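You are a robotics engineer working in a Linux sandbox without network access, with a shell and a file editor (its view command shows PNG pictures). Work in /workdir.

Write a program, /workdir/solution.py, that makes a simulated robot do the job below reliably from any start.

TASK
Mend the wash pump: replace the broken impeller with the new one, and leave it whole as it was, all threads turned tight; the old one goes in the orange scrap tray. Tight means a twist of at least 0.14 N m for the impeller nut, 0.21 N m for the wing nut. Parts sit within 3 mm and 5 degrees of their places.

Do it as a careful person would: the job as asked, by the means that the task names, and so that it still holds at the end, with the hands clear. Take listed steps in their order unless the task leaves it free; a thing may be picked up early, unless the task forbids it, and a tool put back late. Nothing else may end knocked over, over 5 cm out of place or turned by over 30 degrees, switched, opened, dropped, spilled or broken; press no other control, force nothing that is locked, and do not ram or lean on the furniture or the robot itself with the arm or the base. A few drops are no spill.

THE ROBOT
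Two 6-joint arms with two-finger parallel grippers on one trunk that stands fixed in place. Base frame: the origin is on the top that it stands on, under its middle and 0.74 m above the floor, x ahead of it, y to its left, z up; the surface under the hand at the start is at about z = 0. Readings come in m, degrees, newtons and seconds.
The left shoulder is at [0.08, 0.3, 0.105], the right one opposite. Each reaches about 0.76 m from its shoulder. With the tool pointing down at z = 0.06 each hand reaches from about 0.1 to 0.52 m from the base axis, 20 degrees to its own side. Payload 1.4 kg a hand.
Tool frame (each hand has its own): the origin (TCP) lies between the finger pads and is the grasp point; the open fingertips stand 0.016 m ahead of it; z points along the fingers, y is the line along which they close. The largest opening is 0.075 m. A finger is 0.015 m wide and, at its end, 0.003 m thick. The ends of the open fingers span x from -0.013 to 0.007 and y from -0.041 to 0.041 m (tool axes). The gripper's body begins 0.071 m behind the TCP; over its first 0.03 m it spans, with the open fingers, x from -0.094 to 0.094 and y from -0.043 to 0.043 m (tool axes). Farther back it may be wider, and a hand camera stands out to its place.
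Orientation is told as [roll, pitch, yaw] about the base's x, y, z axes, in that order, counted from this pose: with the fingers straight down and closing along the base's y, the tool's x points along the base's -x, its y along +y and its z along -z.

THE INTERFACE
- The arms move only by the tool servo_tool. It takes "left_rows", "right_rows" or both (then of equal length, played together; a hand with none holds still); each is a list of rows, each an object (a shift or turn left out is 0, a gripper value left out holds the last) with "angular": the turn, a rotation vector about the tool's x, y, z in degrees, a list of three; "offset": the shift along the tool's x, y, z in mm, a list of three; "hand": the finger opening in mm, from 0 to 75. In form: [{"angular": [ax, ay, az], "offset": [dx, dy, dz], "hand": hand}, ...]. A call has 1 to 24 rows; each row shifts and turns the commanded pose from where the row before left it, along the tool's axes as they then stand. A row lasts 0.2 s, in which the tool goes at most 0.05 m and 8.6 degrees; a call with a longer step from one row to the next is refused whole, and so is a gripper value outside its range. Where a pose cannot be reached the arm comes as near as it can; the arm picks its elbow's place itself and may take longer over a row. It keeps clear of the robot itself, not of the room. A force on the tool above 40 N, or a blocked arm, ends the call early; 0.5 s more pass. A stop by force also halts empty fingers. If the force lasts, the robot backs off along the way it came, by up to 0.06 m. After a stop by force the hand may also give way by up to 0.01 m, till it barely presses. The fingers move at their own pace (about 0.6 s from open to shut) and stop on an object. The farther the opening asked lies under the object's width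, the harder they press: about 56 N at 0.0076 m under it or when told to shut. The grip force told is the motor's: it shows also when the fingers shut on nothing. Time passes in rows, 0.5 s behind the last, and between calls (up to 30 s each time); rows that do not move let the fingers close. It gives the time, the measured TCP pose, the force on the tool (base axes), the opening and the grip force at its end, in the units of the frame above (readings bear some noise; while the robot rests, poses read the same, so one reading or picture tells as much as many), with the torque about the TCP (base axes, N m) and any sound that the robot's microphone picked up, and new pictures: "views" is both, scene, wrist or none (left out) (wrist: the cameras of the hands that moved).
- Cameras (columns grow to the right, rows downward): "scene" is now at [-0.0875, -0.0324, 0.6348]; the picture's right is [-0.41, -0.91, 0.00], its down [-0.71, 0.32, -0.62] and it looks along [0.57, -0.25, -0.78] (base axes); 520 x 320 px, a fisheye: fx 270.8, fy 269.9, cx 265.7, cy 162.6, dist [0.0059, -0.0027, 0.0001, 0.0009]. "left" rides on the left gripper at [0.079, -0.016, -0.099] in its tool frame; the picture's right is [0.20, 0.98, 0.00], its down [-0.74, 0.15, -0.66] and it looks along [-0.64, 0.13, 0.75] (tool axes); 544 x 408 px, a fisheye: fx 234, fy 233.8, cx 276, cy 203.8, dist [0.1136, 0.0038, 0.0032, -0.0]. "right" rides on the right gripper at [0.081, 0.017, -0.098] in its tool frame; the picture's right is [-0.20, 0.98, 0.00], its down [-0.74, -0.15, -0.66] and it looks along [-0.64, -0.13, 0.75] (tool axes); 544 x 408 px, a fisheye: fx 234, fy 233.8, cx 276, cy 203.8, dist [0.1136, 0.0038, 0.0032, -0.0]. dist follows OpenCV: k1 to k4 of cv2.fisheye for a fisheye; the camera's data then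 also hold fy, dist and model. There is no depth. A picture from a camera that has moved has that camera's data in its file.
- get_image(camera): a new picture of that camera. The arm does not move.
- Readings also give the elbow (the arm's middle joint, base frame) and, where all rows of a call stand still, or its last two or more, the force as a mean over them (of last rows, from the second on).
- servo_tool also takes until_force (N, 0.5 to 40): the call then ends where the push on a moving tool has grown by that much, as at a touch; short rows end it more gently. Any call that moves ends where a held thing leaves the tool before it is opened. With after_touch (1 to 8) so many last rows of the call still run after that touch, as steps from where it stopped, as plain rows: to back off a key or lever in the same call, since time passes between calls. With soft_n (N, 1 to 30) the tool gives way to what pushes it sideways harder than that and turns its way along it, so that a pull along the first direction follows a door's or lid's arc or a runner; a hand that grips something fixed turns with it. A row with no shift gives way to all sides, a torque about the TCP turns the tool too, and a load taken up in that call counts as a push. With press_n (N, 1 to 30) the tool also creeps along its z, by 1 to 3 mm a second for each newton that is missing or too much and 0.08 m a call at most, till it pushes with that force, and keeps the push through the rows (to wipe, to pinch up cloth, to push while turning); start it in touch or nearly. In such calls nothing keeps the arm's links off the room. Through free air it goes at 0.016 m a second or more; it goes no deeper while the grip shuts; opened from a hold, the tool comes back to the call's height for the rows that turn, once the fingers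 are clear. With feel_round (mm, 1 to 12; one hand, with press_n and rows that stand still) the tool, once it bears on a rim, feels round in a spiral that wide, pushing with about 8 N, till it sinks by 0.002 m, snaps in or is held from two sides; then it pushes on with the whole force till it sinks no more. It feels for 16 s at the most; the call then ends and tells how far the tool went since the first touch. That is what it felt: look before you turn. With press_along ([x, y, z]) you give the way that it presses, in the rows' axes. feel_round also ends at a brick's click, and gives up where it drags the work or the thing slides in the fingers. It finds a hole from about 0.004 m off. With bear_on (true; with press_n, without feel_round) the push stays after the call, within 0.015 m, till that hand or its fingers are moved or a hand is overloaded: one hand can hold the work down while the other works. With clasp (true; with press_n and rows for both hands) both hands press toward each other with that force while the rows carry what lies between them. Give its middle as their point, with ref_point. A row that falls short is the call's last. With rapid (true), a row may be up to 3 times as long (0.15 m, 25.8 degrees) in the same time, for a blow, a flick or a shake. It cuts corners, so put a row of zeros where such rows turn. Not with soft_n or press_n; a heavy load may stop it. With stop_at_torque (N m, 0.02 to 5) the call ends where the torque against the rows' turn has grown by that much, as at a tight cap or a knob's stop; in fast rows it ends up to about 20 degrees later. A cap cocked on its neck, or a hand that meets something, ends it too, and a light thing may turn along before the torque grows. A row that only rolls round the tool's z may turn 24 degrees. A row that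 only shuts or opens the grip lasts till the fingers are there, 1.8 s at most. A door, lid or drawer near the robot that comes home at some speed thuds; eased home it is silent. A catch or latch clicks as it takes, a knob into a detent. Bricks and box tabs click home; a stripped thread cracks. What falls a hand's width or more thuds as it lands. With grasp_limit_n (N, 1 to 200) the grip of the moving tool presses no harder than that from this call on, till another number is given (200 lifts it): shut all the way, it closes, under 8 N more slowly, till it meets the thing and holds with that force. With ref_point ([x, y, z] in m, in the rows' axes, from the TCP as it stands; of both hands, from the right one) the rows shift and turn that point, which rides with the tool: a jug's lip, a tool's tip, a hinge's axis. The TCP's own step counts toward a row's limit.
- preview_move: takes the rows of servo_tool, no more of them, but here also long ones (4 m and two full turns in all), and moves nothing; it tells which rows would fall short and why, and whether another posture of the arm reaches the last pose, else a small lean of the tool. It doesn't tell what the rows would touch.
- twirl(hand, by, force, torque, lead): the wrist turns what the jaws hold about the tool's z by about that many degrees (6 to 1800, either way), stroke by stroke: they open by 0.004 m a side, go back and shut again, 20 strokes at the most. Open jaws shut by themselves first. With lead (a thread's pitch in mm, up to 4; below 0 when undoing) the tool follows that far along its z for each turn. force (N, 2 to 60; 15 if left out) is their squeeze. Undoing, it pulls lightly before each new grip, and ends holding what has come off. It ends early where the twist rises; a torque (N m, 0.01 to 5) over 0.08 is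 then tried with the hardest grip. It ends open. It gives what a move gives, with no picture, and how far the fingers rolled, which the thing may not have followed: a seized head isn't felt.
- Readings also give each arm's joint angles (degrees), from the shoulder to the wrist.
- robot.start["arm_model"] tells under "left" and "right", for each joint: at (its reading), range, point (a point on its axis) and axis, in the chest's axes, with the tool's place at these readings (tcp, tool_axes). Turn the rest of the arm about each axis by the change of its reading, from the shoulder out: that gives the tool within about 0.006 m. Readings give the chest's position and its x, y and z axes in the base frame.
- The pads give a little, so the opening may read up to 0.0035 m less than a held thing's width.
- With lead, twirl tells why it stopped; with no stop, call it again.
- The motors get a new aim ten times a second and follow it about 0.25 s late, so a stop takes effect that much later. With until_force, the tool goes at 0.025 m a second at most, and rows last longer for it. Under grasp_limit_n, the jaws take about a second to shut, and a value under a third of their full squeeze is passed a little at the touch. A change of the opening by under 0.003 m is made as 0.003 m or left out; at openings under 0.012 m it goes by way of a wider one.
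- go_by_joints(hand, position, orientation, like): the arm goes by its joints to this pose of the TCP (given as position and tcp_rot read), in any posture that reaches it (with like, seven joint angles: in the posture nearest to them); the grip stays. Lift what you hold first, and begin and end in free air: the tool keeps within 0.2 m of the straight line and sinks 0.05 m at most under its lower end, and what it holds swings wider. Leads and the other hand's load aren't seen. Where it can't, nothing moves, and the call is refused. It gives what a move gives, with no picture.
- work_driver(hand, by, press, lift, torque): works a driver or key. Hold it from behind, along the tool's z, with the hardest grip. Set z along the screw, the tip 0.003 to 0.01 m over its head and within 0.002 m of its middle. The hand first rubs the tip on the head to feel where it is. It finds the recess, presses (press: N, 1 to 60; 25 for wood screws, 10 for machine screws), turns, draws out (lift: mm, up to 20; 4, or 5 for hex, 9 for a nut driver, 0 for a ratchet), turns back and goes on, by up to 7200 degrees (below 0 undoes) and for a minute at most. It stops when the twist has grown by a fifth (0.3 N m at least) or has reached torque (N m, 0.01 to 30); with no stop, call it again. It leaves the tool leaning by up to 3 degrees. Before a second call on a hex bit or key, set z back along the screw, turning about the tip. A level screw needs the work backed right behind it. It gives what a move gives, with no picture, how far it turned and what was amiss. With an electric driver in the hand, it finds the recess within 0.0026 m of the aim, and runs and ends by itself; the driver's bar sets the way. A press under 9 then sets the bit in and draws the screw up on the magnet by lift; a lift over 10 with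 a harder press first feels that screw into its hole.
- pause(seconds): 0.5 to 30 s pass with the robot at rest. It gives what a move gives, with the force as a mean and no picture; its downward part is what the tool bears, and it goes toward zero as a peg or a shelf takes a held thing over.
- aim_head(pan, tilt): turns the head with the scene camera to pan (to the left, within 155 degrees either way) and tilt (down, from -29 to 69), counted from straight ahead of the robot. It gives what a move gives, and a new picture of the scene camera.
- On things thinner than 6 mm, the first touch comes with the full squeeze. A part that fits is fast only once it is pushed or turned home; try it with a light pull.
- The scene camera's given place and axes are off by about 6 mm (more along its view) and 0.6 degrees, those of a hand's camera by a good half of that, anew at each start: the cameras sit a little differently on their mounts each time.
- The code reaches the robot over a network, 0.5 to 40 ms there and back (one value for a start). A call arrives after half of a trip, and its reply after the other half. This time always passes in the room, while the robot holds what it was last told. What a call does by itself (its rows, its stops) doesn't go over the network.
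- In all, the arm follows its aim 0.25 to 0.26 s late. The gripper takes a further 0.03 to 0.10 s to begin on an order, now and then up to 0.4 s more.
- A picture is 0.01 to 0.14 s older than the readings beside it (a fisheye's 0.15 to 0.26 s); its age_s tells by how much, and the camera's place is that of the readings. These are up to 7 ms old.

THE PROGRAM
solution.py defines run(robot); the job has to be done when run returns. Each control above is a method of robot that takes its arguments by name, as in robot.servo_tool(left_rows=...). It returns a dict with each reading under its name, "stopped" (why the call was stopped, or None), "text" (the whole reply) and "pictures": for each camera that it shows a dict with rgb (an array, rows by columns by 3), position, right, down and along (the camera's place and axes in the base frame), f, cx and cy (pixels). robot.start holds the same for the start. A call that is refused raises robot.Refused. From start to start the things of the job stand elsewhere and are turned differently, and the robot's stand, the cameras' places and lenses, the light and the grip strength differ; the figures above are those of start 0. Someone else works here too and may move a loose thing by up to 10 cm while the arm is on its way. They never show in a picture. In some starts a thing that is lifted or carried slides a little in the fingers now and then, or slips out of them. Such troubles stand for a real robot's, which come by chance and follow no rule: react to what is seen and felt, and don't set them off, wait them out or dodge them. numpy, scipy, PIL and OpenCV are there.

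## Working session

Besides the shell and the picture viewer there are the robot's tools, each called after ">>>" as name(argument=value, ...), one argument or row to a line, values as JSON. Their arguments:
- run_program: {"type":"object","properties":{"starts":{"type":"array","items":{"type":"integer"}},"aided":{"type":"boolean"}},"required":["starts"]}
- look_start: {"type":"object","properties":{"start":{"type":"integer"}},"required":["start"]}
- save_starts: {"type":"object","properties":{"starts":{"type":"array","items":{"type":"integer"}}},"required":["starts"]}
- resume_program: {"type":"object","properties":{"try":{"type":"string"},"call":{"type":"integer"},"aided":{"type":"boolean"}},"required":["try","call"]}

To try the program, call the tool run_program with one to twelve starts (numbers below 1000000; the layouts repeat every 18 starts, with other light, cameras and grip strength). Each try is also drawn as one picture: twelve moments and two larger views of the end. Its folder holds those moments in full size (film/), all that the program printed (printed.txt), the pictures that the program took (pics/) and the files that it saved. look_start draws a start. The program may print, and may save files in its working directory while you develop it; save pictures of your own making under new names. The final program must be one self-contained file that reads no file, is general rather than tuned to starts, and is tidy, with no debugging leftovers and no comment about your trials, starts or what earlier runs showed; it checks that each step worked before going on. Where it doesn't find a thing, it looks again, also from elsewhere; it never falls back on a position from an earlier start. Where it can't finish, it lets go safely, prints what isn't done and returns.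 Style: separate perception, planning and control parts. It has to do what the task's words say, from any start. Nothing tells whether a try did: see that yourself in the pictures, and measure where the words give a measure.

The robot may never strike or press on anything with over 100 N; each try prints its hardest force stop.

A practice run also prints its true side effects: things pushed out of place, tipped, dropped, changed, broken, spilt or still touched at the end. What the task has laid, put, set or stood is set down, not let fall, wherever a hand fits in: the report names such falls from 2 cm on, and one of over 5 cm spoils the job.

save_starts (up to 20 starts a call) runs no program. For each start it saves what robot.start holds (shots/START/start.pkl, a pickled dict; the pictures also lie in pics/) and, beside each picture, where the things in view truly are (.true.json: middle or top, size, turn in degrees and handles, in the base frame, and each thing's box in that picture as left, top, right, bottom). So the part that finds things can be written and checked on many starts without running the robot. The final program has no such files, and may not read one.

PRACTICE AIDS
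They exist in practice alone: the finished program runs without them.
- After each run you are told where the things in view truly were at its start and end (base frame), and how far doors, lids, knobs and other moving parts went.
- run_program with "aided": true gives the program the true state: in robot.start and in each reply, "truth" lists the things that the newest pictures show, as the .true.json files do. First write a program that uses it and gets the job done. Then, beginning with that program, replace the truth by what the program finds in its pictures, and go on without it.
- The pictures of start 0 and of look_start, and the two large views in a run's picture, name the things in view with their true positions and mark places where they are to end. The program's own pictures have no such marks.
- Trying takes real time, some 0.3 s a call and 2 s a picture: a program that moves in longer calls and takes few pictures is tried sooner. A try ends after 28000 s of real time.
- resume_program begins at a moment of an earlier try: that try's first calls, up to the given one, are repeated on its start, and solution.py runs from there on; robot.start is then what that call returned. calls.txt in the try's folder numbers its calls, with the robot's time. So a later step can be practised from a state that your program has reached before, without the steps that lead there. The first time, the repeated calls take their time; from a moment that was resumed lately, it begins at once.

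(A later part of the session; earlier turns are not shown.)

```bash
cd /workdir && cat src/k_mechanic.py src/l_job.py dev/spy.py dev/drops.py /tmp/ts.py
```

```text
# ======================================================================================
# Control: taking parts, setting them down and fitting them
# ======================================================================================

class Mechanic:
    def __init__(self, world, arms, lookout):
        self.world, self.arms, self.lookout, self.planner = world, arms, lookout, arms.planner

    def reach_for(self, part, destination, way=1):
        """Brings a hand over a part and makes sure of the part's place; gives the hand and its hold."""
        world = self.world
        seated = part.parent is world.pump
        for _ in range(4):
            plan = self.planner.grasp(part, destination) or self.planner.grasp(part, self.planner.on_board)
            if plan is None:
                raise Trouble(f'neither hand can take the {part.kind.name} and bring it on')
            hand, hold, planned = self.arms.hand_of(plan[0]), plan[1], part.place
            if seated and part.kind.tight:
                spanner = Spanner(world, hand, part, hold, way)
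                hold = inverse(planned) @ spanner.pose_at(spanner.first_twist)
            top = max(part.kind.height + 20, STUD_TOP + 10 - part.seat[2, 3] if seated else 0)
            self.arms.travel(hand, raised(planned @ hold, top - part.kind.tips), part.kind.gape)
            self.lookout.spot(hand, world.pump if seated else part)
            self.square_up(part, planned)
            distance, angle = gap(planned, part.place)
            if distance < 8 and angle < 8:
                return hand, hold
        raise Trouble(f'the {part.kind.name} does not stay in its place')

    @staticmethod
    def square_up(part, planned):
        """Of the turns in which a part looks the same, keeps the one nearest to the planned one."""
        turned_by = yaw_of(inverse(planned) @ part.place)
        part.displace(upright(0, 0, 0, (wrap(turned_by, part.kind.period) if part.kind.period else 0) - turned_by))

    def close_in(self, hand, part, hold):
        """Lowers the open fingers round a part."""
        mark = self.world.pump if part.parent is self.world.pump else part
        if not hand.move(raised(part.place @ hold, 3), 8, until_force=15):
            raise Trouble(f'the fingers have met something beside the {part.kind.name}')
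        self.world.see(hand.look(), mark)
        hand.move(part.place @ hold, 3, trim=True)
        hand.settle()

    def pick(self, part, destination):
        """Takes a part off the pump or the table; gives the hand that holds it."""
        world, kind = self.world, part.kind
        hand, hold = self.reach_for(part, destination)
        self.close_in(hand, part, hold)
        seated = part.parent is world.pump
        if seated and kind.tight:
            part.landmark = False
            Spanner(world, hand, part, hold, 1).undo()
            lift = 0
        else:
            hand.grip(kind.width - 4.5)
            lift = kind.entry + 4 if seated else 10
        if not hand.holds(part):
            part.lost = True
            raise Trouble(f'the fingers have missed the {kind.name}')
        start = hand.aimed
        part.take(hand.tool)
        hand.load = part
        if seated:
            world.pump.loosen((0.3, 0.3, 0, 0, 0, 0.2))
        if lift and not self.draw_up(hand, raised(start, lift)):
            self.let_go(hand, kind.gape)
            part.hand_over(world.pump if seated else None, np.ones(6))
            raise Trouble(f'the {kind.name} is stuck')
        self.arms.rise(hand, 15)
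        world.see(hand.look(), part)
        return hand

    @staticmethod
    def draw_up(hand, T):
        """Lifts a held part to a pose without pulling the pump along; tells whether it came."""
        return any(hand.move(T, 4, until_force=8 if hand.load.kind.tight else 15) for _ in range(4))

    def let_go(self, hand, opening):
        hand.load = None
        hand.grip(opening)

    def lower_until_borne(self, hand, at):
        """Lowers a part in steps until something bears it; gives the height at which that happened."""
        hand.move(at(5), 10)
        free = hand.force[2]
        for height in (1, -2, -4.5, -7, -9.5, -12):
            if not hand.move(at(height), 2, until_force=8) or hand.force[2] - free > 4 and height < 0:
                break
        return (inverse(at(0)) @ hand.place)[:3, 3] @ at(0)[2, :3]

    def set_down(self, hand, part, place, opening):
        def at(height):
            return raised(place @ inverse(part.T), height)

        if self.lower_until_borne(hand, at) > 5:
            raise Trouble(f'something is in the way of the {part.kind.name}')
        self.let_go(hand, opening)
        part.stand()
        self.arms.rise(hand, part.kind.height - part.kind.tips + 22)
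        self.lookout.spot(hand, part)

    def park(self, hand, part, place):
        world = self.world
        self.arms.travel(hand, raised(place @ inverse(part.T), 35))
        view = hand.look()
        world.see(view, part)
        world.map_board(view, np.hypot(*(world.cells - place[:3, 3])[:, :2].T) < part.kind.radius + 25)
        if not self.planner.has_room(part, place, self.planner.obstacles(part), 5):
            raise Trouble(f'the place for the {part.kind.name} is not free')
        self.set_down(hand, part, place, part.kind.gape)

    def stand_up(self, hand, part):
        """Sets a toppled part on the board, tipped so far that it should fall on its foot, and finds it again."""
        T = righting_pose(part)
        place = self.planner.on_board(hand.tool, part, T)
        if place is None:
            raise Trouble(f'there is no room to stand the {part.kind.name} up')
        self.arms.travel(hand, raised(place @ T, 25))
        self.lower_until_borne(hand, partial(raised, place @ T))
        self.let_go(hand, part.kind.gape)
        part.lose(place)
        self.arms.rise(hand, 40)
        self.lookout.find(part)

    def scrap(self, hand, part, place):
        world = self.world
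        for _ in range(4):
            self.arms.travel(hand, raised(place @ inverse(part.T), 50))
            world.see(self.lookout.spot(hand, world.tray), part)
            planned, place = place, self.planner.in_tray(hand.tool, part, inverse(part.T))
            if place is None:
                raise Trouble('the tray is out of reach')
            if flat_distance(planned[:3, 3], place[:3, 3]) < 8:
                self.set_down(hand, part, shifted(planned, place[:3, 3] - planned[:3, 3]), part.kind.width + 12)
                if not world.is_scrapped():
                    raise Trouble(f'the {part.kind.name} is not in the tray')
                return
        raise Trouble('the tray does not stay in its place')

    def slide_on(self, hand, part, place):
        """Lowers a part over its guides as far as it should go, or until it is stuck on them."""
        world, kind = self.world, part.kind
        on_pump, rest = inverse(world.pump.place) @ place, THREAD if kind.tight else 0.0

        def at(height):
            return world.pump.place @ raised(on_pump, height) @ inverse(part.T)

        def take_aim():
            view = hand.look()
            return all([world.see(view, world.pump), world.see(view, part)])

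        self.arms.travel(hand, at(max(kind.entry, STUD_TOP - on_pump[2, 3]) + 12))
        view = self.lookout.spot(hand, world.pump)
        world.see(view, part)
        self.arms.go(hand, at(kind.entry + 8))
        hand.make_up((0, 0, 0.8, 0, 0, 0))
        for attempt in range(4):
            take_aim()
            for height in (5, 3.5, 2.2, 1.5, 1.0):
                hand.move(at(kind.entry + height), 2, trim=True)
                if height < 3 and np.hypot(*world.off_seat(part)[:2, 3]) < 0.45:
                    break
            if hand.move(at(kind.entry - 3), 1.5, trim=True, until_force=9):
                hand.move(at(rest - 3), 1.5 if kind.tight else 3, until_force=9 if kind.tight else 12)
            hand.tool.strain()
            world.pump.loosen((0.3, 0.3, 0, 0, 0, 0.2))
            take_aim()
            hand.tool.strain()
            if world.off_seat(part)[2, 3] < rest + (2.5 if kind.tight else 2):
                return
            if not self.draw_up(hand, at(kind.entry + 7)):
                return
        raise Trouble(f'the {kind.name} does not go on')

    def fit(self, hand, part, place):
        world, kind = self.world, part.kind
        self.slide_on(hand, part, place)
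        hold, off = inverse(part.T), world.off_seat(part)
        hand.load = None
        if kind.tight:
            part.put(world.pump, part.seat @ upright(0, 0, THREAD, yaw_of(off)), (0.1, 0.1, 0.1, 0.1, 0.1, 3))
            part.unwound = THREAD
            usual = self.planner.spinning_hold(hand.tool, part)
            spanner = Spanner(world, hand, part, hold if usual is None else usual, -1)
            spanner.hold = hold
            spanner.do_up()
        else:
            place = upright(*off[:2, 3], 0, yaw_of(off)) if off[2, 3] < 2 else off
            part.put(world.pump, part.seat @ place, (0.7, 0.7, 0.7, 0.7, 0.7, 0.7))
        self.leave(hand, part)

    def fasten(self, nut):
        """Goes on with a nut that is on its thread already."""
        hand, hold = self.reach_for(nut, self.planner.on_pump, -1)
        self.close_in(hand, nut, hold)
        spanner = Spanner(self.world, hand, nut, hold, -1)
        spanner.take_hold()
        spanner.do_up()
        self.leave(hand, nut)

    def leave(self, hand, part):
        """Lets go of a part on the pump and checks that it sits right."""
        world, kind = self.world, part.kind
        hand.grip(kind.gape)
        self.arms.rise(hand, kind.height - kind.tips + 20)
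        view = self.lookout.spot(hand, world.pump)
        if kind.tight:
            part.loosen((0, 0, 2, 0, 0, 4))
        if not world.see(view, part) and not kind.tight:
            part.lost = True
            raise Trouble(f'the {kind.name} has not stayed on the pump')
        off = world.off_seat(part)
        if not world.sits_right(part):
            part.unwound, part.askew = np.clip(off[2, 3], 0, THREAD), True
            raise Trouble(f'the {kind.name} does not sit right')
        if kind.tight:
            part.put(world.pump, part.seat @ upright(0, 0, 0, yaw_of(off)), (0.1, 0.1, 0.1, 0.1, 0.1, 3))
        part.landmark = kind is HOUSING

    def lay_down(self, hand):
        """The last resort: lowers a part straight down until something bears it, and lets go."""
        part = hand.load
        hand.move(raised(hand.aimed, -part.position[2] - 5), 5, until_force=8)
        self.let_go(hand, part.kind.gape)
        part.stand()

    def back_off(self):
        """After a trouble: lets go of what is not carried, and gets clear of the work."""
        for hand in self.arms.hands:
            if not hand.retired:
                try:
                    if hand.load is None and hand.opening < 70:
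                        hand.grip(min(75, max(hand.opening + 16, 42)))
                    self.arms.rise(hand, min(50, max(0, self.arms.WAITING_HEIGHT - hand.place[2, 3])))
                except Exception as trouble:
                    print(f'Also, {trouble}.')


# ======================================================================================
# The job
# ======================================================================================

class Job:
    ATTEMPTS = 6

    def __init__(self, robot):
        self.robot, self.world = robot, World()
        self.arms = Arms(robot, self.world)
        self.lookout = Lookout(robot, self.world, self.arms)
        self.mechanic = Mechanic(self.world, self.arms, self.lookout)
        self.done = 0

    def steps(self):
        world = self.world
        steps = [('find the pump', self.lookout.survey), ('learn how the hands are off', self.lookout.calibrate)]
        steps += [(f'take off the {part.kind.name}', partial(self.take_off, part))
                  for part in world.nuts + [world.housing, world.ring, world.cap]]
        steps += [('put the old impeller in the tray', self.scrap)]
        steps += [(f'fit the {part.kind.name}', partial(self.fit, part))
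                  for part in [world.new, world.cap, world.ring, world.housing] + world.nuts[::-1]]
        return steps + [('check the scrap tray', self.check_scrap), ('take the hands away', self.withdraw)]

    def locate(self, *things):
        for thing in (self.world.pump,) + things:
            if thing.lost:
                self.lookout.find(thing)

    def bring(self, part, destination, deliver):
        """Takes a part from wherever it is and delivers it; a hold that will not do is changed on the board."""
        planner = self.arms.planner
        for _ in range(5):
            hand = self.arms.hand_of(part.parent) if part.held else self.mechanic.pick(part, destination)
            if part.toppled:
                self.mechanic.stand_up(hand, part)
                continue
            place = destination(hand.tool, part, inverse(part.T))
            if place is not None:
                return deliver(hand, part, place)
            place = planner.on_board(hand.tool, part, inverse(part.T))
            if place is None:
                break
            self.mechanic.park(hand, part, place)
        raise Trouble(f'the {part.kind.name} cannot be brought to its place')

    def take_off(self, part):
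        self.locate(part)
        if part.parent is not None or flat_distance(part.position, self.world.pump.position) < 130:
            self.bring(part, self.arms.planner.on_board, self.mechanic.park)

    def scrap(self):
        self.locate(self.world.tray, self.world.old)
        if not self.world.is_scrapped():
            self.bring(self.world.old, self.arms.planner.in_tray, self.mechanic.scrap)

    def check_scrap(self):
        self.lookout.revisit(self.world.tray)
        self.lookout.revisit(self.world.old)
        self.scrap()

    def fit(self, part):
        self.locate(part)
        if part.kind.tight and part.parent is self.world.pump and not part.askew:
            self.mechanic.fasten(part)
        elif part.kind.tight or not self.world.sits_right(part):
            self.bring(part, self.arms.planner.on_pump, self.mechanic.fit)

    def withdraw(self):
        for hand in self.arms.hands:
            self.arms.retire(hand)

    def attempt(self, name, action):
        """Tries a step until it works; tells whether it did."""
        for _ in range(self.ATTEMPTS):
            try:
                action()
                return True
            except Exception as trouble:      # whatever it is, the hands must not be left in the work
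                print(f'Trying to {name}: {trouble}.')
                self.mechanic.back_off()
        return False

    def give_up(self):
        """Sets down what a hand still holds and takes the hands away."""
        for hand in self.arms.hands:
            if hand.load:
                self.attempt(f'set down the {hand.load.kind.name}', partial(self.take_off, hand.load))
            if hand.load:
                self.attempt(f'let go of the {hand.load.kind.name}', partial(self.mechanic.lay_down, hand))
        self.attempt('take the hands away', self.withdraw)

    def run(self):
        steps = self.steps()
        while self.done < len(steps) and self.attempt(*steps[self.done]):
            self.done += 1
        if self.done == len(steps):
            print('The pump is mended.')
        else:
            self.give_up()
            print('Not done: ' + '; '.join(name for name, _ in steps[self.done:]) + '.')


def run(robot):
    Job(robot).run()


# ---------------------------------------------------------------- dev wrapper
import io, os, pickle, time, traceback
cv2.setNumThreads(1)
np.set_printoptions(precision=2, suppress=True, linewidth=220)
RESUME = None      # (try, call)
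STOP_AFTER = 99    # step
TIME_CAP = 1700
Job.ATTEMPTS = 4
TRACE = None
SPY = None
JOB = None
NAMES = {'motor': 'wash pump motor', 'scrap tray': 'orange scrap tray', 'housing': 'pump housing',
         'old impeller': 'broken impeller'}


def say(*a):
    if TRACE:
        TRACE.write(' '.join(str(x) for x in a) + '\n'); TRACE.flush()


def _shared():
    return {k: v for k, v in globals().items() if isinstance(v, (type, Kind)) and getattr(v, '__module__', '') == Kind.__module__}


def freeze(job):
    by_id = {id(v): k for k, v in _shared().items()}
    by_id[id(job.robot)] = '#robot'; by_id[id(job.world.cells)] = '#cells'
    class P(pickle.Pickler):
        def persistent_id(s, o): return by_id.get(id(o))
    f = io.BytesIO(); P(f, 4).dump(job)
    return f.getvalue()


def thaw(data, robot):
    class U(pickle.Unpickler):
        def persistent_load(s, k):
            return robot if k == '#robot' else World().cells if k == '#cells' else globals()[k]
    job = U(io.BytesIO(data)).load()
    for t in job.world.things: t.__dict__.setdefault('toppled', False)
    job.lookout.everywhere = spots_near(((NEAR_LIMIT + FAR_LIMIT) / 2, 0), 620)
    return job


class Spy:
    def __init__(s, robot, n=0):
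        s.robot, s.start, s.Refused, s.n, s.truth, s.t = robot, robot.start, robot.Refused, n, [], 0
        s.log = open('log.pkl', 'wb'); s.snaps = open('snaps.pkl', 'wb')
        s.note('start', {}, s.start)

    def note(s, name, kw, r):
        if r.get('truth'): s.truth = r['truth']
        s.t = r.get('t', s.t)
        slim = {k: v for k, v in r.items() if k not in ('pictures', 'text')}
        slim['pictures'] = {c: {k: v for k, v in p.items() if k != 'rgb'} for c, p in r.get('pictures', {}).items()}
        pickle.dump(dict(n=s.n, name=name, kw=kw, r=slim), s.log); s.log.flush()
        for l in r.get('text', '').split('\n'):
            if l and not l.startswith(('t:', 'left_', 'right_', 'chest', 'head pan', 'left joints', 'right joints', 'taken', 'stops so far')):
                say('   !', s.n, l[:160])

    def __getattr__(s, name):
        def g(**kw):
            try:
                r = getattr(s.robot, name)(**kw)
            except s.Refused as e:
                say('   ! refused', name, e); raise
            s.n += 1; s.note(name, kw, r)
            if s.t > TIME_CAP: raise SystemExit
            return r
        return g

    def snap(s, tag):
        pickle.dump((s.n, tag, freeze(JOB)), s.snaps); s.snaps.flush()

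    def true(s, thing):
        name = NAMES.get(thing.kind.name, thing.kind.name)
        ts = [t for t in s.truth if t['name'] == name]
        if not ts: return ''
        t = min(ts, key=lambda t: flat_distance(np.array(t['centre']) * 1000, thing.position))
        p = np.r_[np.array(t['centre'][:2]), t['foot_top_z'][0]] * 1000
        motor = [m for m in s.truth if m['name'] == 'wash pump motor']
        text = f"| true {p} yaw {t['yaw']} tilt {t.get('tilt')}"
        if motor and thing.seat is not None and flat_distance(thing.position, JOB.world.pump.position) < 90:
            m = motor[0]; M = upright(*np.array(m['centre'][:2]) * 1000, m['foot_top_z'][0] * 1000, m['yaw'] + 90)
            text += f" offseat {carry(inverse(M @ thing.seat), p)}"
        return text


def wrap_method(cls, name):
    def deco(fn):
        old = getattr(cls, name)
        setattr(cls, name, lambda self, *a, **k: fn(old, self, *a, **k))
    return deco


@wrap_method(Hand, 'play')
def _play(old, h, rows, **options):
    try:
        return old(h, rows, **options)
    finally:
        T, R, e = h.place, h.reading[:3, :3], h.miss
        cmd = [round(r['hand'], 1) for r in rows if 'hand' in r]
        say(f"#{SPY.n} [{SPY.t:.0f}] {h.side[0]} {len(rows)}r {cmd or ''}{options or ''} p{T[:3, 3].round(1)} yaw {tool_yaw(T):.1f} lean {tilt_of(T @ pose((0, 0, 0), TOOL_DOWN)):.1f}"
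            f" lag{e[:3].round(1)}{e[3:].round(1)}{f' trim{h.trim.round(1)}' if h.trim.any() else ''} F{h.force.round(1)} T{h.torque} o {h.opening:.1f} g {h.squeeze:.0f} q4 {h.tool.angles[3]:.0f}")


@wrap_method(Hand, 'look')
def _look(old, h):
    v = old(h); SPY.snap('look ' + h.side); return v


@wrap_method(Head, 'look')
def _hlook(old, h, pan):
    v = old(h, pan); SPY.snap('look scene'); return v


FITS = []


@wrap_method(Fitter, 'best')
def _best(old, f, *a):
    fit = old(f, *a); FITS.append((f, fit)); del FITS[:-4]; return fit


@wrap_method(World, 'see')
def _see(old, w, view, thing):
    del FITS[:]
    t0 = time.process_time(); ok = old(w, view, thing)
    text = ' / '.join(f"{fit.support:.2f} n{fit.count} d{step_of(inverse(f.guess) @ fit.T).round(1)}" for f, fit in FITS)
    if FITS: text += f" col {w.colour_share(view, thing.kind, FITS[0][1].T, FITS[0][0].screen):.2f} sd{np.sqrt(np.diag(FITS[0][0].covariance)).round(1)}"
    say(f"   see@{SPY.n} {thing.kind.name} {'ok' if ok else 'NO'} {text} {time.process_time() - t0:.1f}s")
    off = f" offseat {w.off_seat(thing)[:3, 3]}" if thing.seat is not None and flat_distance(thing.position, w.pump.position) < 90 else ''
    held = f" inhand {carry(thing.T, thing.kind.tips * UP).round(1)}" if thing.held else ''
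    say(f"        at {thing.position.round(1)} yaw {yaw_of(thing.place):.1f} tilt {tilt_of(thing.place):.1f}{off}{held}", SPY.true(thing))
    return ok


@wrap_method(World, 'see_fingers')
def _fingers(old, w, view, tool, opening):
    ok = old(w, view, tool, opening); f, fit = FITS[-1]
    say(f"   fingers@{SPY.n} {'ok' if ok else 'NO'} {fit.support:.2f} n{fit.count} d{step_of(inverse(f.guess) @ fit.T).round(1)}")
    return ok


FOUND = []


@wrap_method(Finder, 'finds')
def _finds(old, f, spots):
    fits = old(f, spots); FOUND.append(str(sorted((round(float(x.support), 2) for x in fits), reverse=True)[:3])); return fits


@wrap_method(World, 'search')
def _search(old, w, view, thing, *a):
    del FOUND[:]
    t0 = time.process_time(); ok = old(w, view, thing, *a)
    say(f"   search@{SPY.n} {thing.kind.name} {'ok' if ok else 'NO'} {'TOPPLED ' * thing.toppled}{' '.join(FOUND)} at {thing.position.round(1)} yaw {yaw_of(thing.place):.1f} tilt {tilt_of(thing.place):.1f} {time.process_time() - t0:.1f}s", SPY.true(thing) if ok else '')
    return ok


@wrap_method(Planner, 'grasp')
def _grasp(old, p, part, destination):
    t0 = time.process_time(); plan = old(p, part, destination)
    say(f"   plan {part.kind.name} -> {destination.__name__}:", plan and f"{'right' if plan[0].camera_side > 0 else 'left'} yaw {tool_yaw(part.place @ plan[1]):.0f} pitch {-np.degrees(np.arcsin(plan[1][2, 0])):.0f}", f"{time.process_time() - t0:.1f}s")
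    return plan


@wrap_method(Spanner, 'turn_to')
def _turn(old, s, *a, **k):
    done = old(s, *a, **k)
    say(f"        twist {s.twist:.1f} unwound {s.nut.unwound:.3f}", '' if done else 'STOPPED', SPY.true(s.nut))
    return done


@wrap_method(Spanner, 'felt_torque')
def _felt(old, s, *a):
    t = old(s, *a); m = [m for m in SPY.truth if m['name'] == 'wash pump motor']
    say(f"   felt {t:.3f} twist {s.twist:.1f} pump {m and m[0]['yaw']}", SPY.true(s.nut)); return t


@wrap_method(Mechanic, 'back_off')
def _back(old, m):
    text = traceback.format_exc().strip()
    if 'Trouble: ' not in text.split('\n')[-1]: print(text); say(text)
    say('!!!!!! TROUBLE', text.split('\n')[-1]); return old(m)


@wrap_method(Job, 'attempt')
def _attempt(old, job, name, action):
    if job.done > STOP_AFTER: raise SystemExit
    say(f'====== step {job.done} {name} at call {SPY.n} t {SPY.t:.0f} cpu {time.process_time():.0f}'); SPY.snap('step')
    return old(job, name, action)


def load_snap(run, call, tag=None):
    f, found = open(f'/workdir/runs/{run}/snaps.pkl', 'rb'), None
    while True:
        try: n, t, data = pickle.load(f)
        except EOFError: return found
        if n == call and (tag is None or t.startswith(tag)): found = data
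        if n > call: return found


def run(robot):
    global TRACE, SPY, JOB
    TRACE = open('trace.txt', 'w'); SPY = Spy(robot, RESUME[1] if RESUME else 0)
    JOB = thaw(load_snap(*RESUME, 'step'), SPY) if RESUME else Job(SPY)
    try:
        JOB.run()
    except SystemExit:
        print('stopped on purpose')
    except Exception:
        say(traceback.format_exc()); print(traceback.format_exc())
    say(f'====== end t {SPY.t:.0f} calls {SPY.n} cpu {time.process_time():.0f}')
    print(f't {SPY.t:.0f} calls {SPY.n} cpu {time.process_time():.0f}')


# ---------------------------------------------------------------- dev: injected drops
TIME_CAP = 2600
# step: (kind of call, share of its rows); 'rise' = just after lifting, 'swing' = on the way
PLANS = [{2: ('swing', 0.6), 5: ('swing', 0.9), 6: ('swing', 0.7), 7: ('swing', 0.6), 8: ('swing', 0.5), 9: ('rise', 1), 13: ('swing', 0.3), 14: ('swing', 0.95)},
         {3: ('swing', 0.8), 6: ('rise', 1), 8: ('rise', 1), 9: ('swing', 0.5), 10: ('swing', 0.3), 11: ('swing', 0.4), 12: ('rise', 1), 13: ('swing', 1.0)}]
DROPS = None
PHASE = [None]


def _phase(cls, name):
    old = getattr(cls, name)
    def new(self, *a, **k):
        PHASE[0] = name
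        try: return old(self, *a, **k)
        finally: PHASE[0] = None
    setattr(cls, name, new)


_phase(Arms, 'rise'); _phase(Hand, 'swing')


def _servo(s, **kw):
    global DROPS
    send = Spy.__getattr__(s, 'servo_tool')
    if DROPS is None:
        y = [t for t in s.truth if t['name'] == 'wash pump motor'][0]['centre'][1]
        DROPS = dict(PLANS[int(abs(y) > 0.02) % len(PLANS)])
    key = next(k for k in kw if k.endswith('_rows')); hand = next(h for h in JOB.arms.hands if key.startswith(h.side))
    if hand.load and DROPS.get(JOB.done, (0,))[0] == PHASE[0] and (PHASE[0] == 'rise' or len(kw[key]) > 7):
        rows = [dict(r) for r in kw[key] if r]; rows = rows[:max(1, min(18, int(DROPS.pop(JOB.done)[1] * len(rows))))]
        rows[-1]['hand'] = hand.load.kind.width + 6.0
        r = dict(send(**{key: rows + [{}, {}, {}, {'hand': hand.load.kind.width - 4.5}]}))
        say('!!!!!! INJECTED DROP', hand.load.kind.name, np.array(r[hand.side + '_position']) * 1000)
        r['stopped'] = 'the held thing has left the tool'
        return r
    return send(**kw)


Spy.servo_tool = _servo
import os; os.environ['OMP_NUM_THREADS']='1'
import sys,re,time; sys.path.insert(0,'/workdir/dev'); from tools import *
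G=env(); globals().update(G)
run,attr=sys.argv[1].replace('s','_start'),sys.argv[2]; lo,hi=map(int,sys.argv[3:5]); log=read_log(run); ims=[]
for n in [k for k in log if lo<=k<=hi and log[k]['name']=='get_image'][:int(os.environ.get('N',8))]:
    job,h,v=at_look(G,run,n,log); w=job.world; c=eval('w.'+attr); p=c.position; c.lose(c.place)
    on=flat_distance(h.place[:3,3],w.pump.position)<170 and w.see(v,w.pump)
    spots=spots_near(h.place[:3,3],180)+(w.spots_on_pump() if on else []); t0=time.time(); out=[]; best=None
    for rest in (np.eye(4),)+c.kind.tumbles:
        f=Finder(w,v,c,rest); fits=sorted([f.fit(T) for T in islice(f.leads(spots),8)],key=lambda x:-x.support); seen=[]
        for x in fits[:8]:
            P=v.camera.place@x.T
            if len(seen)<3 and all(np.linalg.norm(P[:3,3]-s)>12 for s in seen) and x.support>0.45:
                seen.append(P[:3,3]); ok=x.count>0.3*len(f.shape.edges) and f.colour_share(x.T)>.75 and f.is_possible(x.T)
                out.append(f"{'U' if rest[2,2]>.5 else 'S' if f.on_side else 'D'}{'' if ok else '(x)'} {x.support:.2f} n{x.count} {P[:3,3].round()} y{yaw_of(P):.0f} t{tilt_of(P):.0f}")
                if ok and (best is None or x.support>best[0].support): best=(x,f)
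    print(n,f'{time.time()-t0:.0f}s',' | '.join(out).replace('. ',' ').replace('.]',']'),flush=True)
    if best: x,f=best; ims.append(crop(v,carry(x.T,(0,0,7)),30,4,carry(x.T,f.fitter(x.T,np.ones(6)).visible(x.T)[:,:3]),f'{n} {x.support:.2f}'))
tile(ims,4,f'/workdir/v/ts_{sys.argv[1]}.png')
```

```bash
cd /workdir && cat /tmp/pics.py; cat dev/tools.py; cat dev/test_find.py; grep -n "search@\|INJECT\|TROUBLE\|======" runs/019_start20/trace.txt | tail -30 | cut -c1-220; grep -n "search@\|INJECT\|TROUBLE\|======" runs/019_start34/trace.txt | tail -22 | cut -c1-220
```

```text
import os; os.environ['OMP_NUM_THREADS']='1'
import sys,cv2,numpy as np; sys.path.insert(0,'/workdir/dev'); from tools import *
ims=[]
for a in sys.argv[2:]:
    run,n=a.split(':'); run=run.replace('s','_start'); log=read_log(run); n=min(k for k in log if k>=int(n) and log[k]['name'] in ('get_image','aim_head'))
    cam,p=picture(run,n,log); im=(255*(p['rgb'][...,::-1]/255)**0.75).astype(np.uint8); cv2.putText(im,f'{run[4:]}:{n}',(3,14),0,.45,(0,255,255),1); ims.append(im)
tile(ims,int(sys.argv[1]),'/workdir/v/pics.png')
import os,sys,pickle,glob,json
def load_src(names=None):
    code=''.join(open(f).read() for f in sorted(glob.glob('/workdir/src/*.py')) if names is None or os.path.basename(f)[0] in names)
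    return code
def draw(view,pts,S=2,col=(0,0,255),im=None,gamma=0.75):
    import cv2,numpy as np
    if im is None: im=cv2.resize((255*(view.rgb[...,::-1]/255)**gamma).astype(np.uint8),None,fx=S,fy=S,interpolation=cv2.INTER_CUBIC)
    for u in view.project(pts):
        if np.abs(u).max()<2000: cv2.circle(im,tuple(int(a) for a in np.round(((u+.5)*S-.5)*16)),12,col,-1,cv2.LINE_AA,4)
    return im
def tile(ims,cols,out):
    import cv2,numpy as np
    h=max(i.shape[0] for i in ims); w=max(i.shape[1] for i in ims); rows=(len(ims)+cols-1)//cols
    M=np.zeros((rows*h,cols*w,3),np.uint8)
    for k,i in enumerate(ims): M[(k//cols)*h:(k//cols)*h+i.shape[0],(k%cols)*w:(k%cols)*w+i.shape[1]]=i
    cv2.imwrite(out,M)
def bundle(G,build,dims,free,items,reaches=(4,3,2,1.5,1.5),verbose=True):
    """items: list of dict(view,T,cov,screen,[arg]); refines dims[free] and poses"""
    import numpy as np
    nudge,carry,inverse,step_of=G['nudge'],G['carry'],G['inverse'],G['step_of']
    d0=dict(dims)
    for it in items: it.setdefault('T0',it['T'])
    for reach in reaches:
        H=np.eye(len(free))*0.02; g=np.array([d0[k]-dims[k] for k in free])*0.02; sup=[]
        cache={}
        def shapes(arg):
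            if repr(arg) not in cache:
                a=() if arg is None else (arg,)
                cache[repr(arg)]=[build(dims,*a)]+[build({**dims,k:dims[k]+0.01},*a) for k in free]
            return cache[repr(arg)]
        for it in items:
            sh=shapes(it.get('arg')); v=it['view']
            F=G['Fitter'](v,sh[0],it.get('screen') or G['Shape'](),it['T0'],it['cov']); fit=F.refine(it['T'],(reach,reach)); it['T']=T=fit.T; it['fit']=fit; it['F']=F; sup.append(fit.support)
            eye=inverse(T)[:3,3]; E=sh[0].edges_from(eye)
            ok=v.shows(carry(T,E[:,:3]),F.screen)&~sh[0].hides(E[:,:3],eye)
            if ok.sum()<8: continue
            px,n=F.lay(E[ok],T); off,cl=F.search(px,n,E[ok][:,6],reach); w=cl/(1+(off/(reach/2.5))**2)**2/.36
            A=np.einsum('nij,ni->nj',F.rates(E[ok],T),n)
            B=np.array([((v.project(carry(T,s.edges_from(eye)[ok][:,:3]))-px)*n).sum(1)/0.01 for s in sh[1:]]).T
            AA=A.T@(A*w[:,None])+F.prior; AB=A.T@(B*w[:,None]); a=A.T@(w*off)-F.prior@step_of(inverse(it['T0'])@T)
            H+=B.T@(B*w[:,None])-AB.T@np.linalg.solve(AA,AB); g+=B.T@(w*off)-AB.T@np.linalg.solve(AA,a)
        s=np.linalg.solve(H,g)
        for k,x in zip(free,s): dims[k]+=float(np.clip(x,-3,3))
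        if verbose: print(round(np.mean(sup),3),{k:round(dims[k],2) for k in free})
    if verbose: print('sd',dict(zip(free,np.sqrt(np.diag(np.linalg.inv(H))).round(2).tolist())))
    return dims

def offline(run,files,upto=10**6,quiet=True,patch=None):
    """replays a try through sources + dev files; returns the globals"""
    import io,contextlib
    G={}; exec(load_src()+''.join(open('/workdir/'+f).read() for f in files),G); G['REPLAY']=(run,upto); G['OFFLINE']=True
    if patch: patch(G)
    class Stub:
        class Refused(Exception): pass
    try:
        with contextlib.redirect_stdout(io.StringIO() if quiet else sys.stdout): G['run'](Stub())
    except AttributeError as e:
        if 'Stub' not in str(e): raise
    return G

def env():
    G={}; exec(load_src()+open('/workdir/dev/spy.py').read(),G)
    G['SPY']=type('S',(),dict(n=0,t=0,true=lambda s,t:'',snap=lambda s,t:None))(); G['JOB']=None
    return G
def read_log(run):
    f=open(f'/workdir/runs/{run}/log.pkl','rb'); out={}
    while True:
        try: e=pickle.load(f)
        except EOFError: return out
        out[e['n']]=e
def picture(run,n,log=None):
    import cv2
    log=log or read_log(run); cam,p=list(log[n]['r']['pictures'].items())[0]
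    ns=[k for k in sorted(log) if log[k]['name'] in ('get_image','aim_head')]
    files=sorted(glob.glob(f'/workdir/runs/{run}/pics/*.png'),key=lambda f:int(os.path.basename(f).split('_')[0]))
    f=files[len(files)-len(ns)+ns.index(n)]; assert cam in f,(f,cam)
    return cam,dict(p,rgb=cv2.imread(f)[...,::-1].copy())
def at_look(G,run,n,log=None):
    """the job and the view at a look"""
    job=G['thaw'](G['load_snap'](run,n,'look'),None); cam,p=picture(run,n,log)
    if cam=='scene': return job,None,G['View'](p,job.lookout.head.camera,G['Shape']())
    h=[h for h in job.arms.hands if h.side==cam][0]
    return job,h,G['View'](p,h.camera,G['Shape']().add(G['gripper_screen'](round(float(h.opening))),G['inverse'](h.camera.T)))
def snaps(run):
    f=open(f'/workdir/runs/{run}/snaps.pkl','rb'); S={}
    while True:
        try: n,t,d=pickle.load(f)
        except EOFError: return S
        if t.startswith('look'): S[n]=d
def crop(v,centre,half,S,pts=None,text='',gamma=0.6,col=(0,0,255)):
    import cv2,numpy as np
    c=np.clip(np.round(v.project(centre)).astype(int),half,v.size-half); x0,y0=c-half
    im=cv2.resize((255*(v.rgb[y0:y0+2*half,x0:x0+2*half,::-1]/255)**gamma).astype(np.uint8),None,fx=S,fy=S,interpolation=cv2.INTER_CUBIC)
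    if pts is not None:
        for u in v.project(pts): cv2.circle(im,tuple(int(a) for a in np.round(((u-[x0,y0]+.5)*S-.5)*16)),20,col,-1,cv2.LINE_AA,4)
    cv2.putText(im,text,(3,14),0,.45,(0,255,255),1); return im
import sys,time; sys.path.insert(0,'/workdir/dev')
from tools import *
exec(load_src('abcdef'))
np.set_printoptions(precision=2,suppress=True,linewidth=200)
def test(p,truth,label):
    W=World(); neck=Frame(W.belief,None,camera_pose(p)); cam=Frame(W.belief,neck,np.eye(4),(5,5,9,.6,.6,.6)); v=View(p,cam,Shape()); out=label
    ff=W.fit_freely
    for th,name in ((W.pump,'wash pump motor'),(W.tray,'orange scrap tray'),(W.new,'new impeller')):
        sup=[]
        def spy(*a):
            f=ff(*a); sup.append(f.support); return f
        W.fit_freely=spy
        t0=time.time(); ok=W.search(v,th,np.array([270,0,0.]),620); tr=[t for t in truth if t['name']==name]
        out+=f' | {name[-6:]} {int(ok)} {np.sort(sup)[::-1][:3]} {time.time()-t0:.1f}s'
        if ok and tr: out+=f" e{(th.position[:2]-np.array(tr[0]['centre'][:2])*1000).round()} y{wrap(yaw_of(th.place)-tr[0]['yaw']-90,th.kind.period or 1):.0f}"
    print(out); W.map_board(v); return W,v
ims=[]
for n in (1,3,6,12,14,15):
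    L=pickle.load(open(f'/workdir/runs/010_start{n}/log.pkl','rb')); truth=json.load(open(f'/workdir/shots/{n}/pics/000_scene.true.json'))['things']
    W,v=test(L[1]['r']['pictures']['scene'],truth,f'r{n}'); im=None
    im=draw(v,carry(inverse(v.camera.place),W.cells[W.bare][::3]),1.5,(255,255,0))
    for th in (W.pump,W.tray,W.new):
        if not th.lost: T=inverse(v.camera.place)@th.place; im=draw(v,carry(T,W.looks(th).edges[::2,:3]),1.5,im=im)
    ims.append(im)
tile(ims,2,'v/a.png')
for n in range(18):
    s=pickle.load(open(f'/workdir/shots/{n}/start.pkl','rb')); test(s['pictures']['scene'],json.load(open(f'/workdir/shots/{n}/pics/000_scene.true.json'))['things'],f's{n}')
773:   search@577 wing nut ok (array([ 353.74, -155.29,  156.71]), 180) at [ 358.7 -160.8    8.5] yaw 0.4 tilt 0.7 0.9s | true [ 362. -160.    8.] yaw -1.0 tilt 0
887:====== step 14 fit the wing nut at call 652 t 1143 cpu 74
905:!!!!!! INJECTED DROP wing nut [237.9  59.8 179.3]
907:!!!!!! TROUBLE <run_path>.Trouble: the wing nut has slipped out of the fingers
915:   search@674 wing nut NO (array([257.09,  -0.83,   8.16]), 70, np.float64(74.16251297981245)) at [236.8  64.3 158.3] yaw -142.0 tilt 1.3 0.5s 
916:   search@674 wing nut NO (array([257.09,  -0.83,   8.16]), 70, np.float64(110.16251297981245)) at [236.8  64.3 158.3] yaw -142.0 tilt 1.3 0.7s 
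917:   search@674 wing nut NO (array([236.77,  64.26, 158.3 ]), 180) at [236.8  64.3 158.3] yaw -142.0 tilt 1.3 0.9s 
923:   search@677 wing nut NO (array([257.12,  -0.78,   8.16]), 70, np.float64(74.16204774316788)) at [236.8  64.3 158.3] yaw -142.0 tilt 1.3 0.7s 
924:   search@677 wing nut NO (array([257.12,  -0.78,   8.16]), 70, np.float64(110.16204774316788)) at [236.8  64.3 158.3] yaw -142.0 tilt 1.3 0.7s 
925:   search@677 wing nut NO (array([236.77,  64.26, 158.3 ]), 180) at [236.8  64.3 158.3] yaw -142.0 tilt 1.3 0.9s 
931:   search@680 wing nut NO (array([257.71,  -0.6 ,   8.16]), 70, np.float64(74.16246989311153)) at [236.8  64.3 158.3] yaw -142.0 tilt 1.3 0.7s 
932:   search@680 wing nut NO (array([257.71,  -0.6 ,   8.16]), 70, np.float64(110.16246989311153)) at [236.8  64.3 158.3] yaw -142.0 tilt 1.3 0.7s 
933:   search@680 wing nut NO (array([236.77,  64.26, 158.3 ]), 180) at [236.8  64.3 158.3] yaw -142.0 tilt 1.3 0.9s 
939:   search@683 wing nut NO (array([257.59,  -0.58,   8.16]), 70, np.float64(74.16333222426002)) at [236.8  64.3 158.3] yaw -142.0 tilt 1.3 0.4s 
940:   search@683 wing nut NO (array([257.59,  -0.58,   8.16]), 70, np.float64(110.16333222426002)) at [236.8  64.3 158.3] yaw -142.0 tilt 1.3 0.7s 
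941:   search@683 wing nut NO (array([190,  90,   0]), 180) at [236.8  64.3 158.3] yaw -142.0 tilt 1.3 0.8s 
947:   search@686 wing nut NO (array([257.68,  -0.74,   8.18]), 70, np.float64(74.17967609733014)) at [236.8  64.3 158.3] yaw -142.0 tilt 1.3 0.3s 
948:   search@686 wing nut NO (array([257.68,  -0.74,   8.18]), 70, np.float64(110.17967609733014)) at [236.8  64.3 158.3] yaw -142.0 tilt 1.3 0.7s 
949:   search@686 wing nut NO (array([350,  90,   0]), 180) at [236.8  64.3 158.3] yaw -142.0 tilt 1.3 0.9s 
956:   search@691 wing nut NO (array([257.71,  -0.72,   8.18]), 70, np.float64(74.17750987011075)) at [236.8  64.3 158.3] yaw -142.0 tilt 1.3 0.4s 
957:   search@691 wing nut NO (array([257.71,  -0.72,   8.18]), 70, np.float64(110.17750987011075)) at [236.8  64.3 158.3] yaw -142.0 tilt 1.3 0.7s 
958:   search@691 wing nut NO (array([190, -90,   0]), 180) at [236.8  64.3 158.3] yaw -142.0 tilt 1.3 0.8s 
964:   search@694 wing nut NO (array([257.72,  -0.7 ,   8.18]), 70, np.float64(74.1826686242452)) at [236.8  64.3 158.3] yaw -142.0 tilt 1.3 0.5s 
965:   search@694 wing nut NO (array([257.72,  -0.7 ,   8.18]), 70, np.float64(110.1826686242452)) at [236.8  64.3 158.3] yaw -142.0 tilt 1.3 0.6s 
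966:   search@694 wing nut ok (array([350, -90,   0]), 180) at [269.1 -52.4   8. ] yaw 41.5 tilt 2.4 0.8s | true [225. -49. 110.] yaw 129.0 tilt 0 offseat [ -0.59 -98.15   0.  ]
972:!!!!!! TROUBLE <run_path>.Trouble: neither hand can take the wing nut and bring it on
976:!!!!!! TROUBLE <run_path>.Trouble: neither hand can take the wing nut and bring it on
980:!!!!!! TROUBLE <run_path>.Trouble: neither hand can take the wing nut and bring it on
982:====== step 14 take the hands away at call 700 t 1235 cpu 96
984:====== end t 1241 calls 702 cpu 96
890:   search@660 wing nut NO (array([350, -90,   0]), 180) at [258.9  35.9 158.1] yaw -140.8 tilt 3.0 0.9s 
893:   search@665 wing nut NO (array([190, 270,   0]), 180) at [258.9  35.9 158.1] yaw -140.8 tilt 3.0 0.8s 
895:   search@668 wing nut NO (array([350, 270,   0]), 180) at [258.9  35.9 158.1] yaw -140.8 tilt 3.0 0.8s 
898:   search@673 wing nut NO (array([ 190, -270,    0]), 180) at [258.9  35.9 158.1] yaw -140.8 tilt 3.0 0.8s 
900:   search@676 wing nut NO (array([ 350, -270,    0]), 180) at [258.9  35.9 158.1] yaw -140.8 tilt 3.0 0.8s 
903:   search@681 wing nut NO (array([190, 450,   0]), 180) at [258.9  35.9 158.1] yaw -140.8 tilt 3.0 0.8s 
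905:   search@684 wing nut NO (array([350, 450,   0]), 180) at [258.9  35.9 158.1] yaw -140.8 tilt 3.0 0.9s 
908:   search@689 wing nut NO (array([ 190, -450,    0]), 180) at [258.9  35.9 158.1] yaw -140.8 tilt 3.0 0.8s 
910:   search@692 wing nut NO (array([ 350, -450,    0]), 180) at [258.9  35.9 158.1] yaw -140.8 tilt 3.0 0.9s 
911:!!!!!! TROUBLE <run_path>.Trouble: the wing nut cannot be found
919:   search@698 wing nut NO (array([259.79,  50.04,   7.96]), 70, np.float64(73.96212029967995)) at [258.9  35.9 158.1] yaw -140.8 tilt 3.0 0.3s 
920:   search@698 wing nut ok (array([259.79,  50.04,   7.96]), 70, np.float64(109.96212029967995)) at [309.3  55.1 111.1] yaw 10.0 tilt 3.5 0.7s | true [276.  86. 104.] yaw -20.0 tilt 90 offseat [50.41 85.15 -6.  ]
935:!!!!!! TROUBLE <run_path>.Trouble: the fingers have missed the wing nut
943:   search@715 wing nut NO (array([259.76,  49.91,   7.93]), 70, np.float64(73.92798565830775)) at [309.3  48.3 114.6] yaw 22.1 tilt 2.8 0.4s 
944:   search@715 wing nut NO (array([259.76,  49.91,   7.93]), 70, np.float64(109.92798565830775)) at [309.3  48.3 114.6] yaw 22.1 tilt 2.8 0.7s 
945:   search@715 wing nut NO (array([309.27,  48.26, 114.64]), 180) at [309.3  48.3 114.6] yaw 22.1 tilt 2.8 0.9s 
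951:   search@718 wing nut NO (array([259.76,  49.93,   7.93]), 70, np.float64(73.9286994894139)) at [309.3  48.3 114.6] yaw 22.1 tilt 2.8 0.6s 
952:   search@718 wing nut NO (array([259.76,  49.93,   7.93]), 70, np.float64(109.9286994894139)) at [309.3  48.3 114.6] yaw 22.1 tilt 2.8 0.7s 
953:   search@718 wing nut NO (array([309.27,  48.26, 114.64]), 180) at [309.3  48.3 114.6] yaw 22.1 tilt 2.8 0.9s 
974:!!!!!! TROUBLE <run_path>.Trouble: the fingers do not get hold of the wing nut
977:====== step 13 take the hands away at call 736 t 1254 cpu 99
979:====== end t 1260 calls 738 cpu 99
```

```bash
cd /workdir && python3 /tmp/pics.py 3 019s20:674 019s20:677 019s20:680 019s20:683 019s20:686 019s34:640 019s34:643 019s34:646 019s34:649
```

```text
(no output)
```

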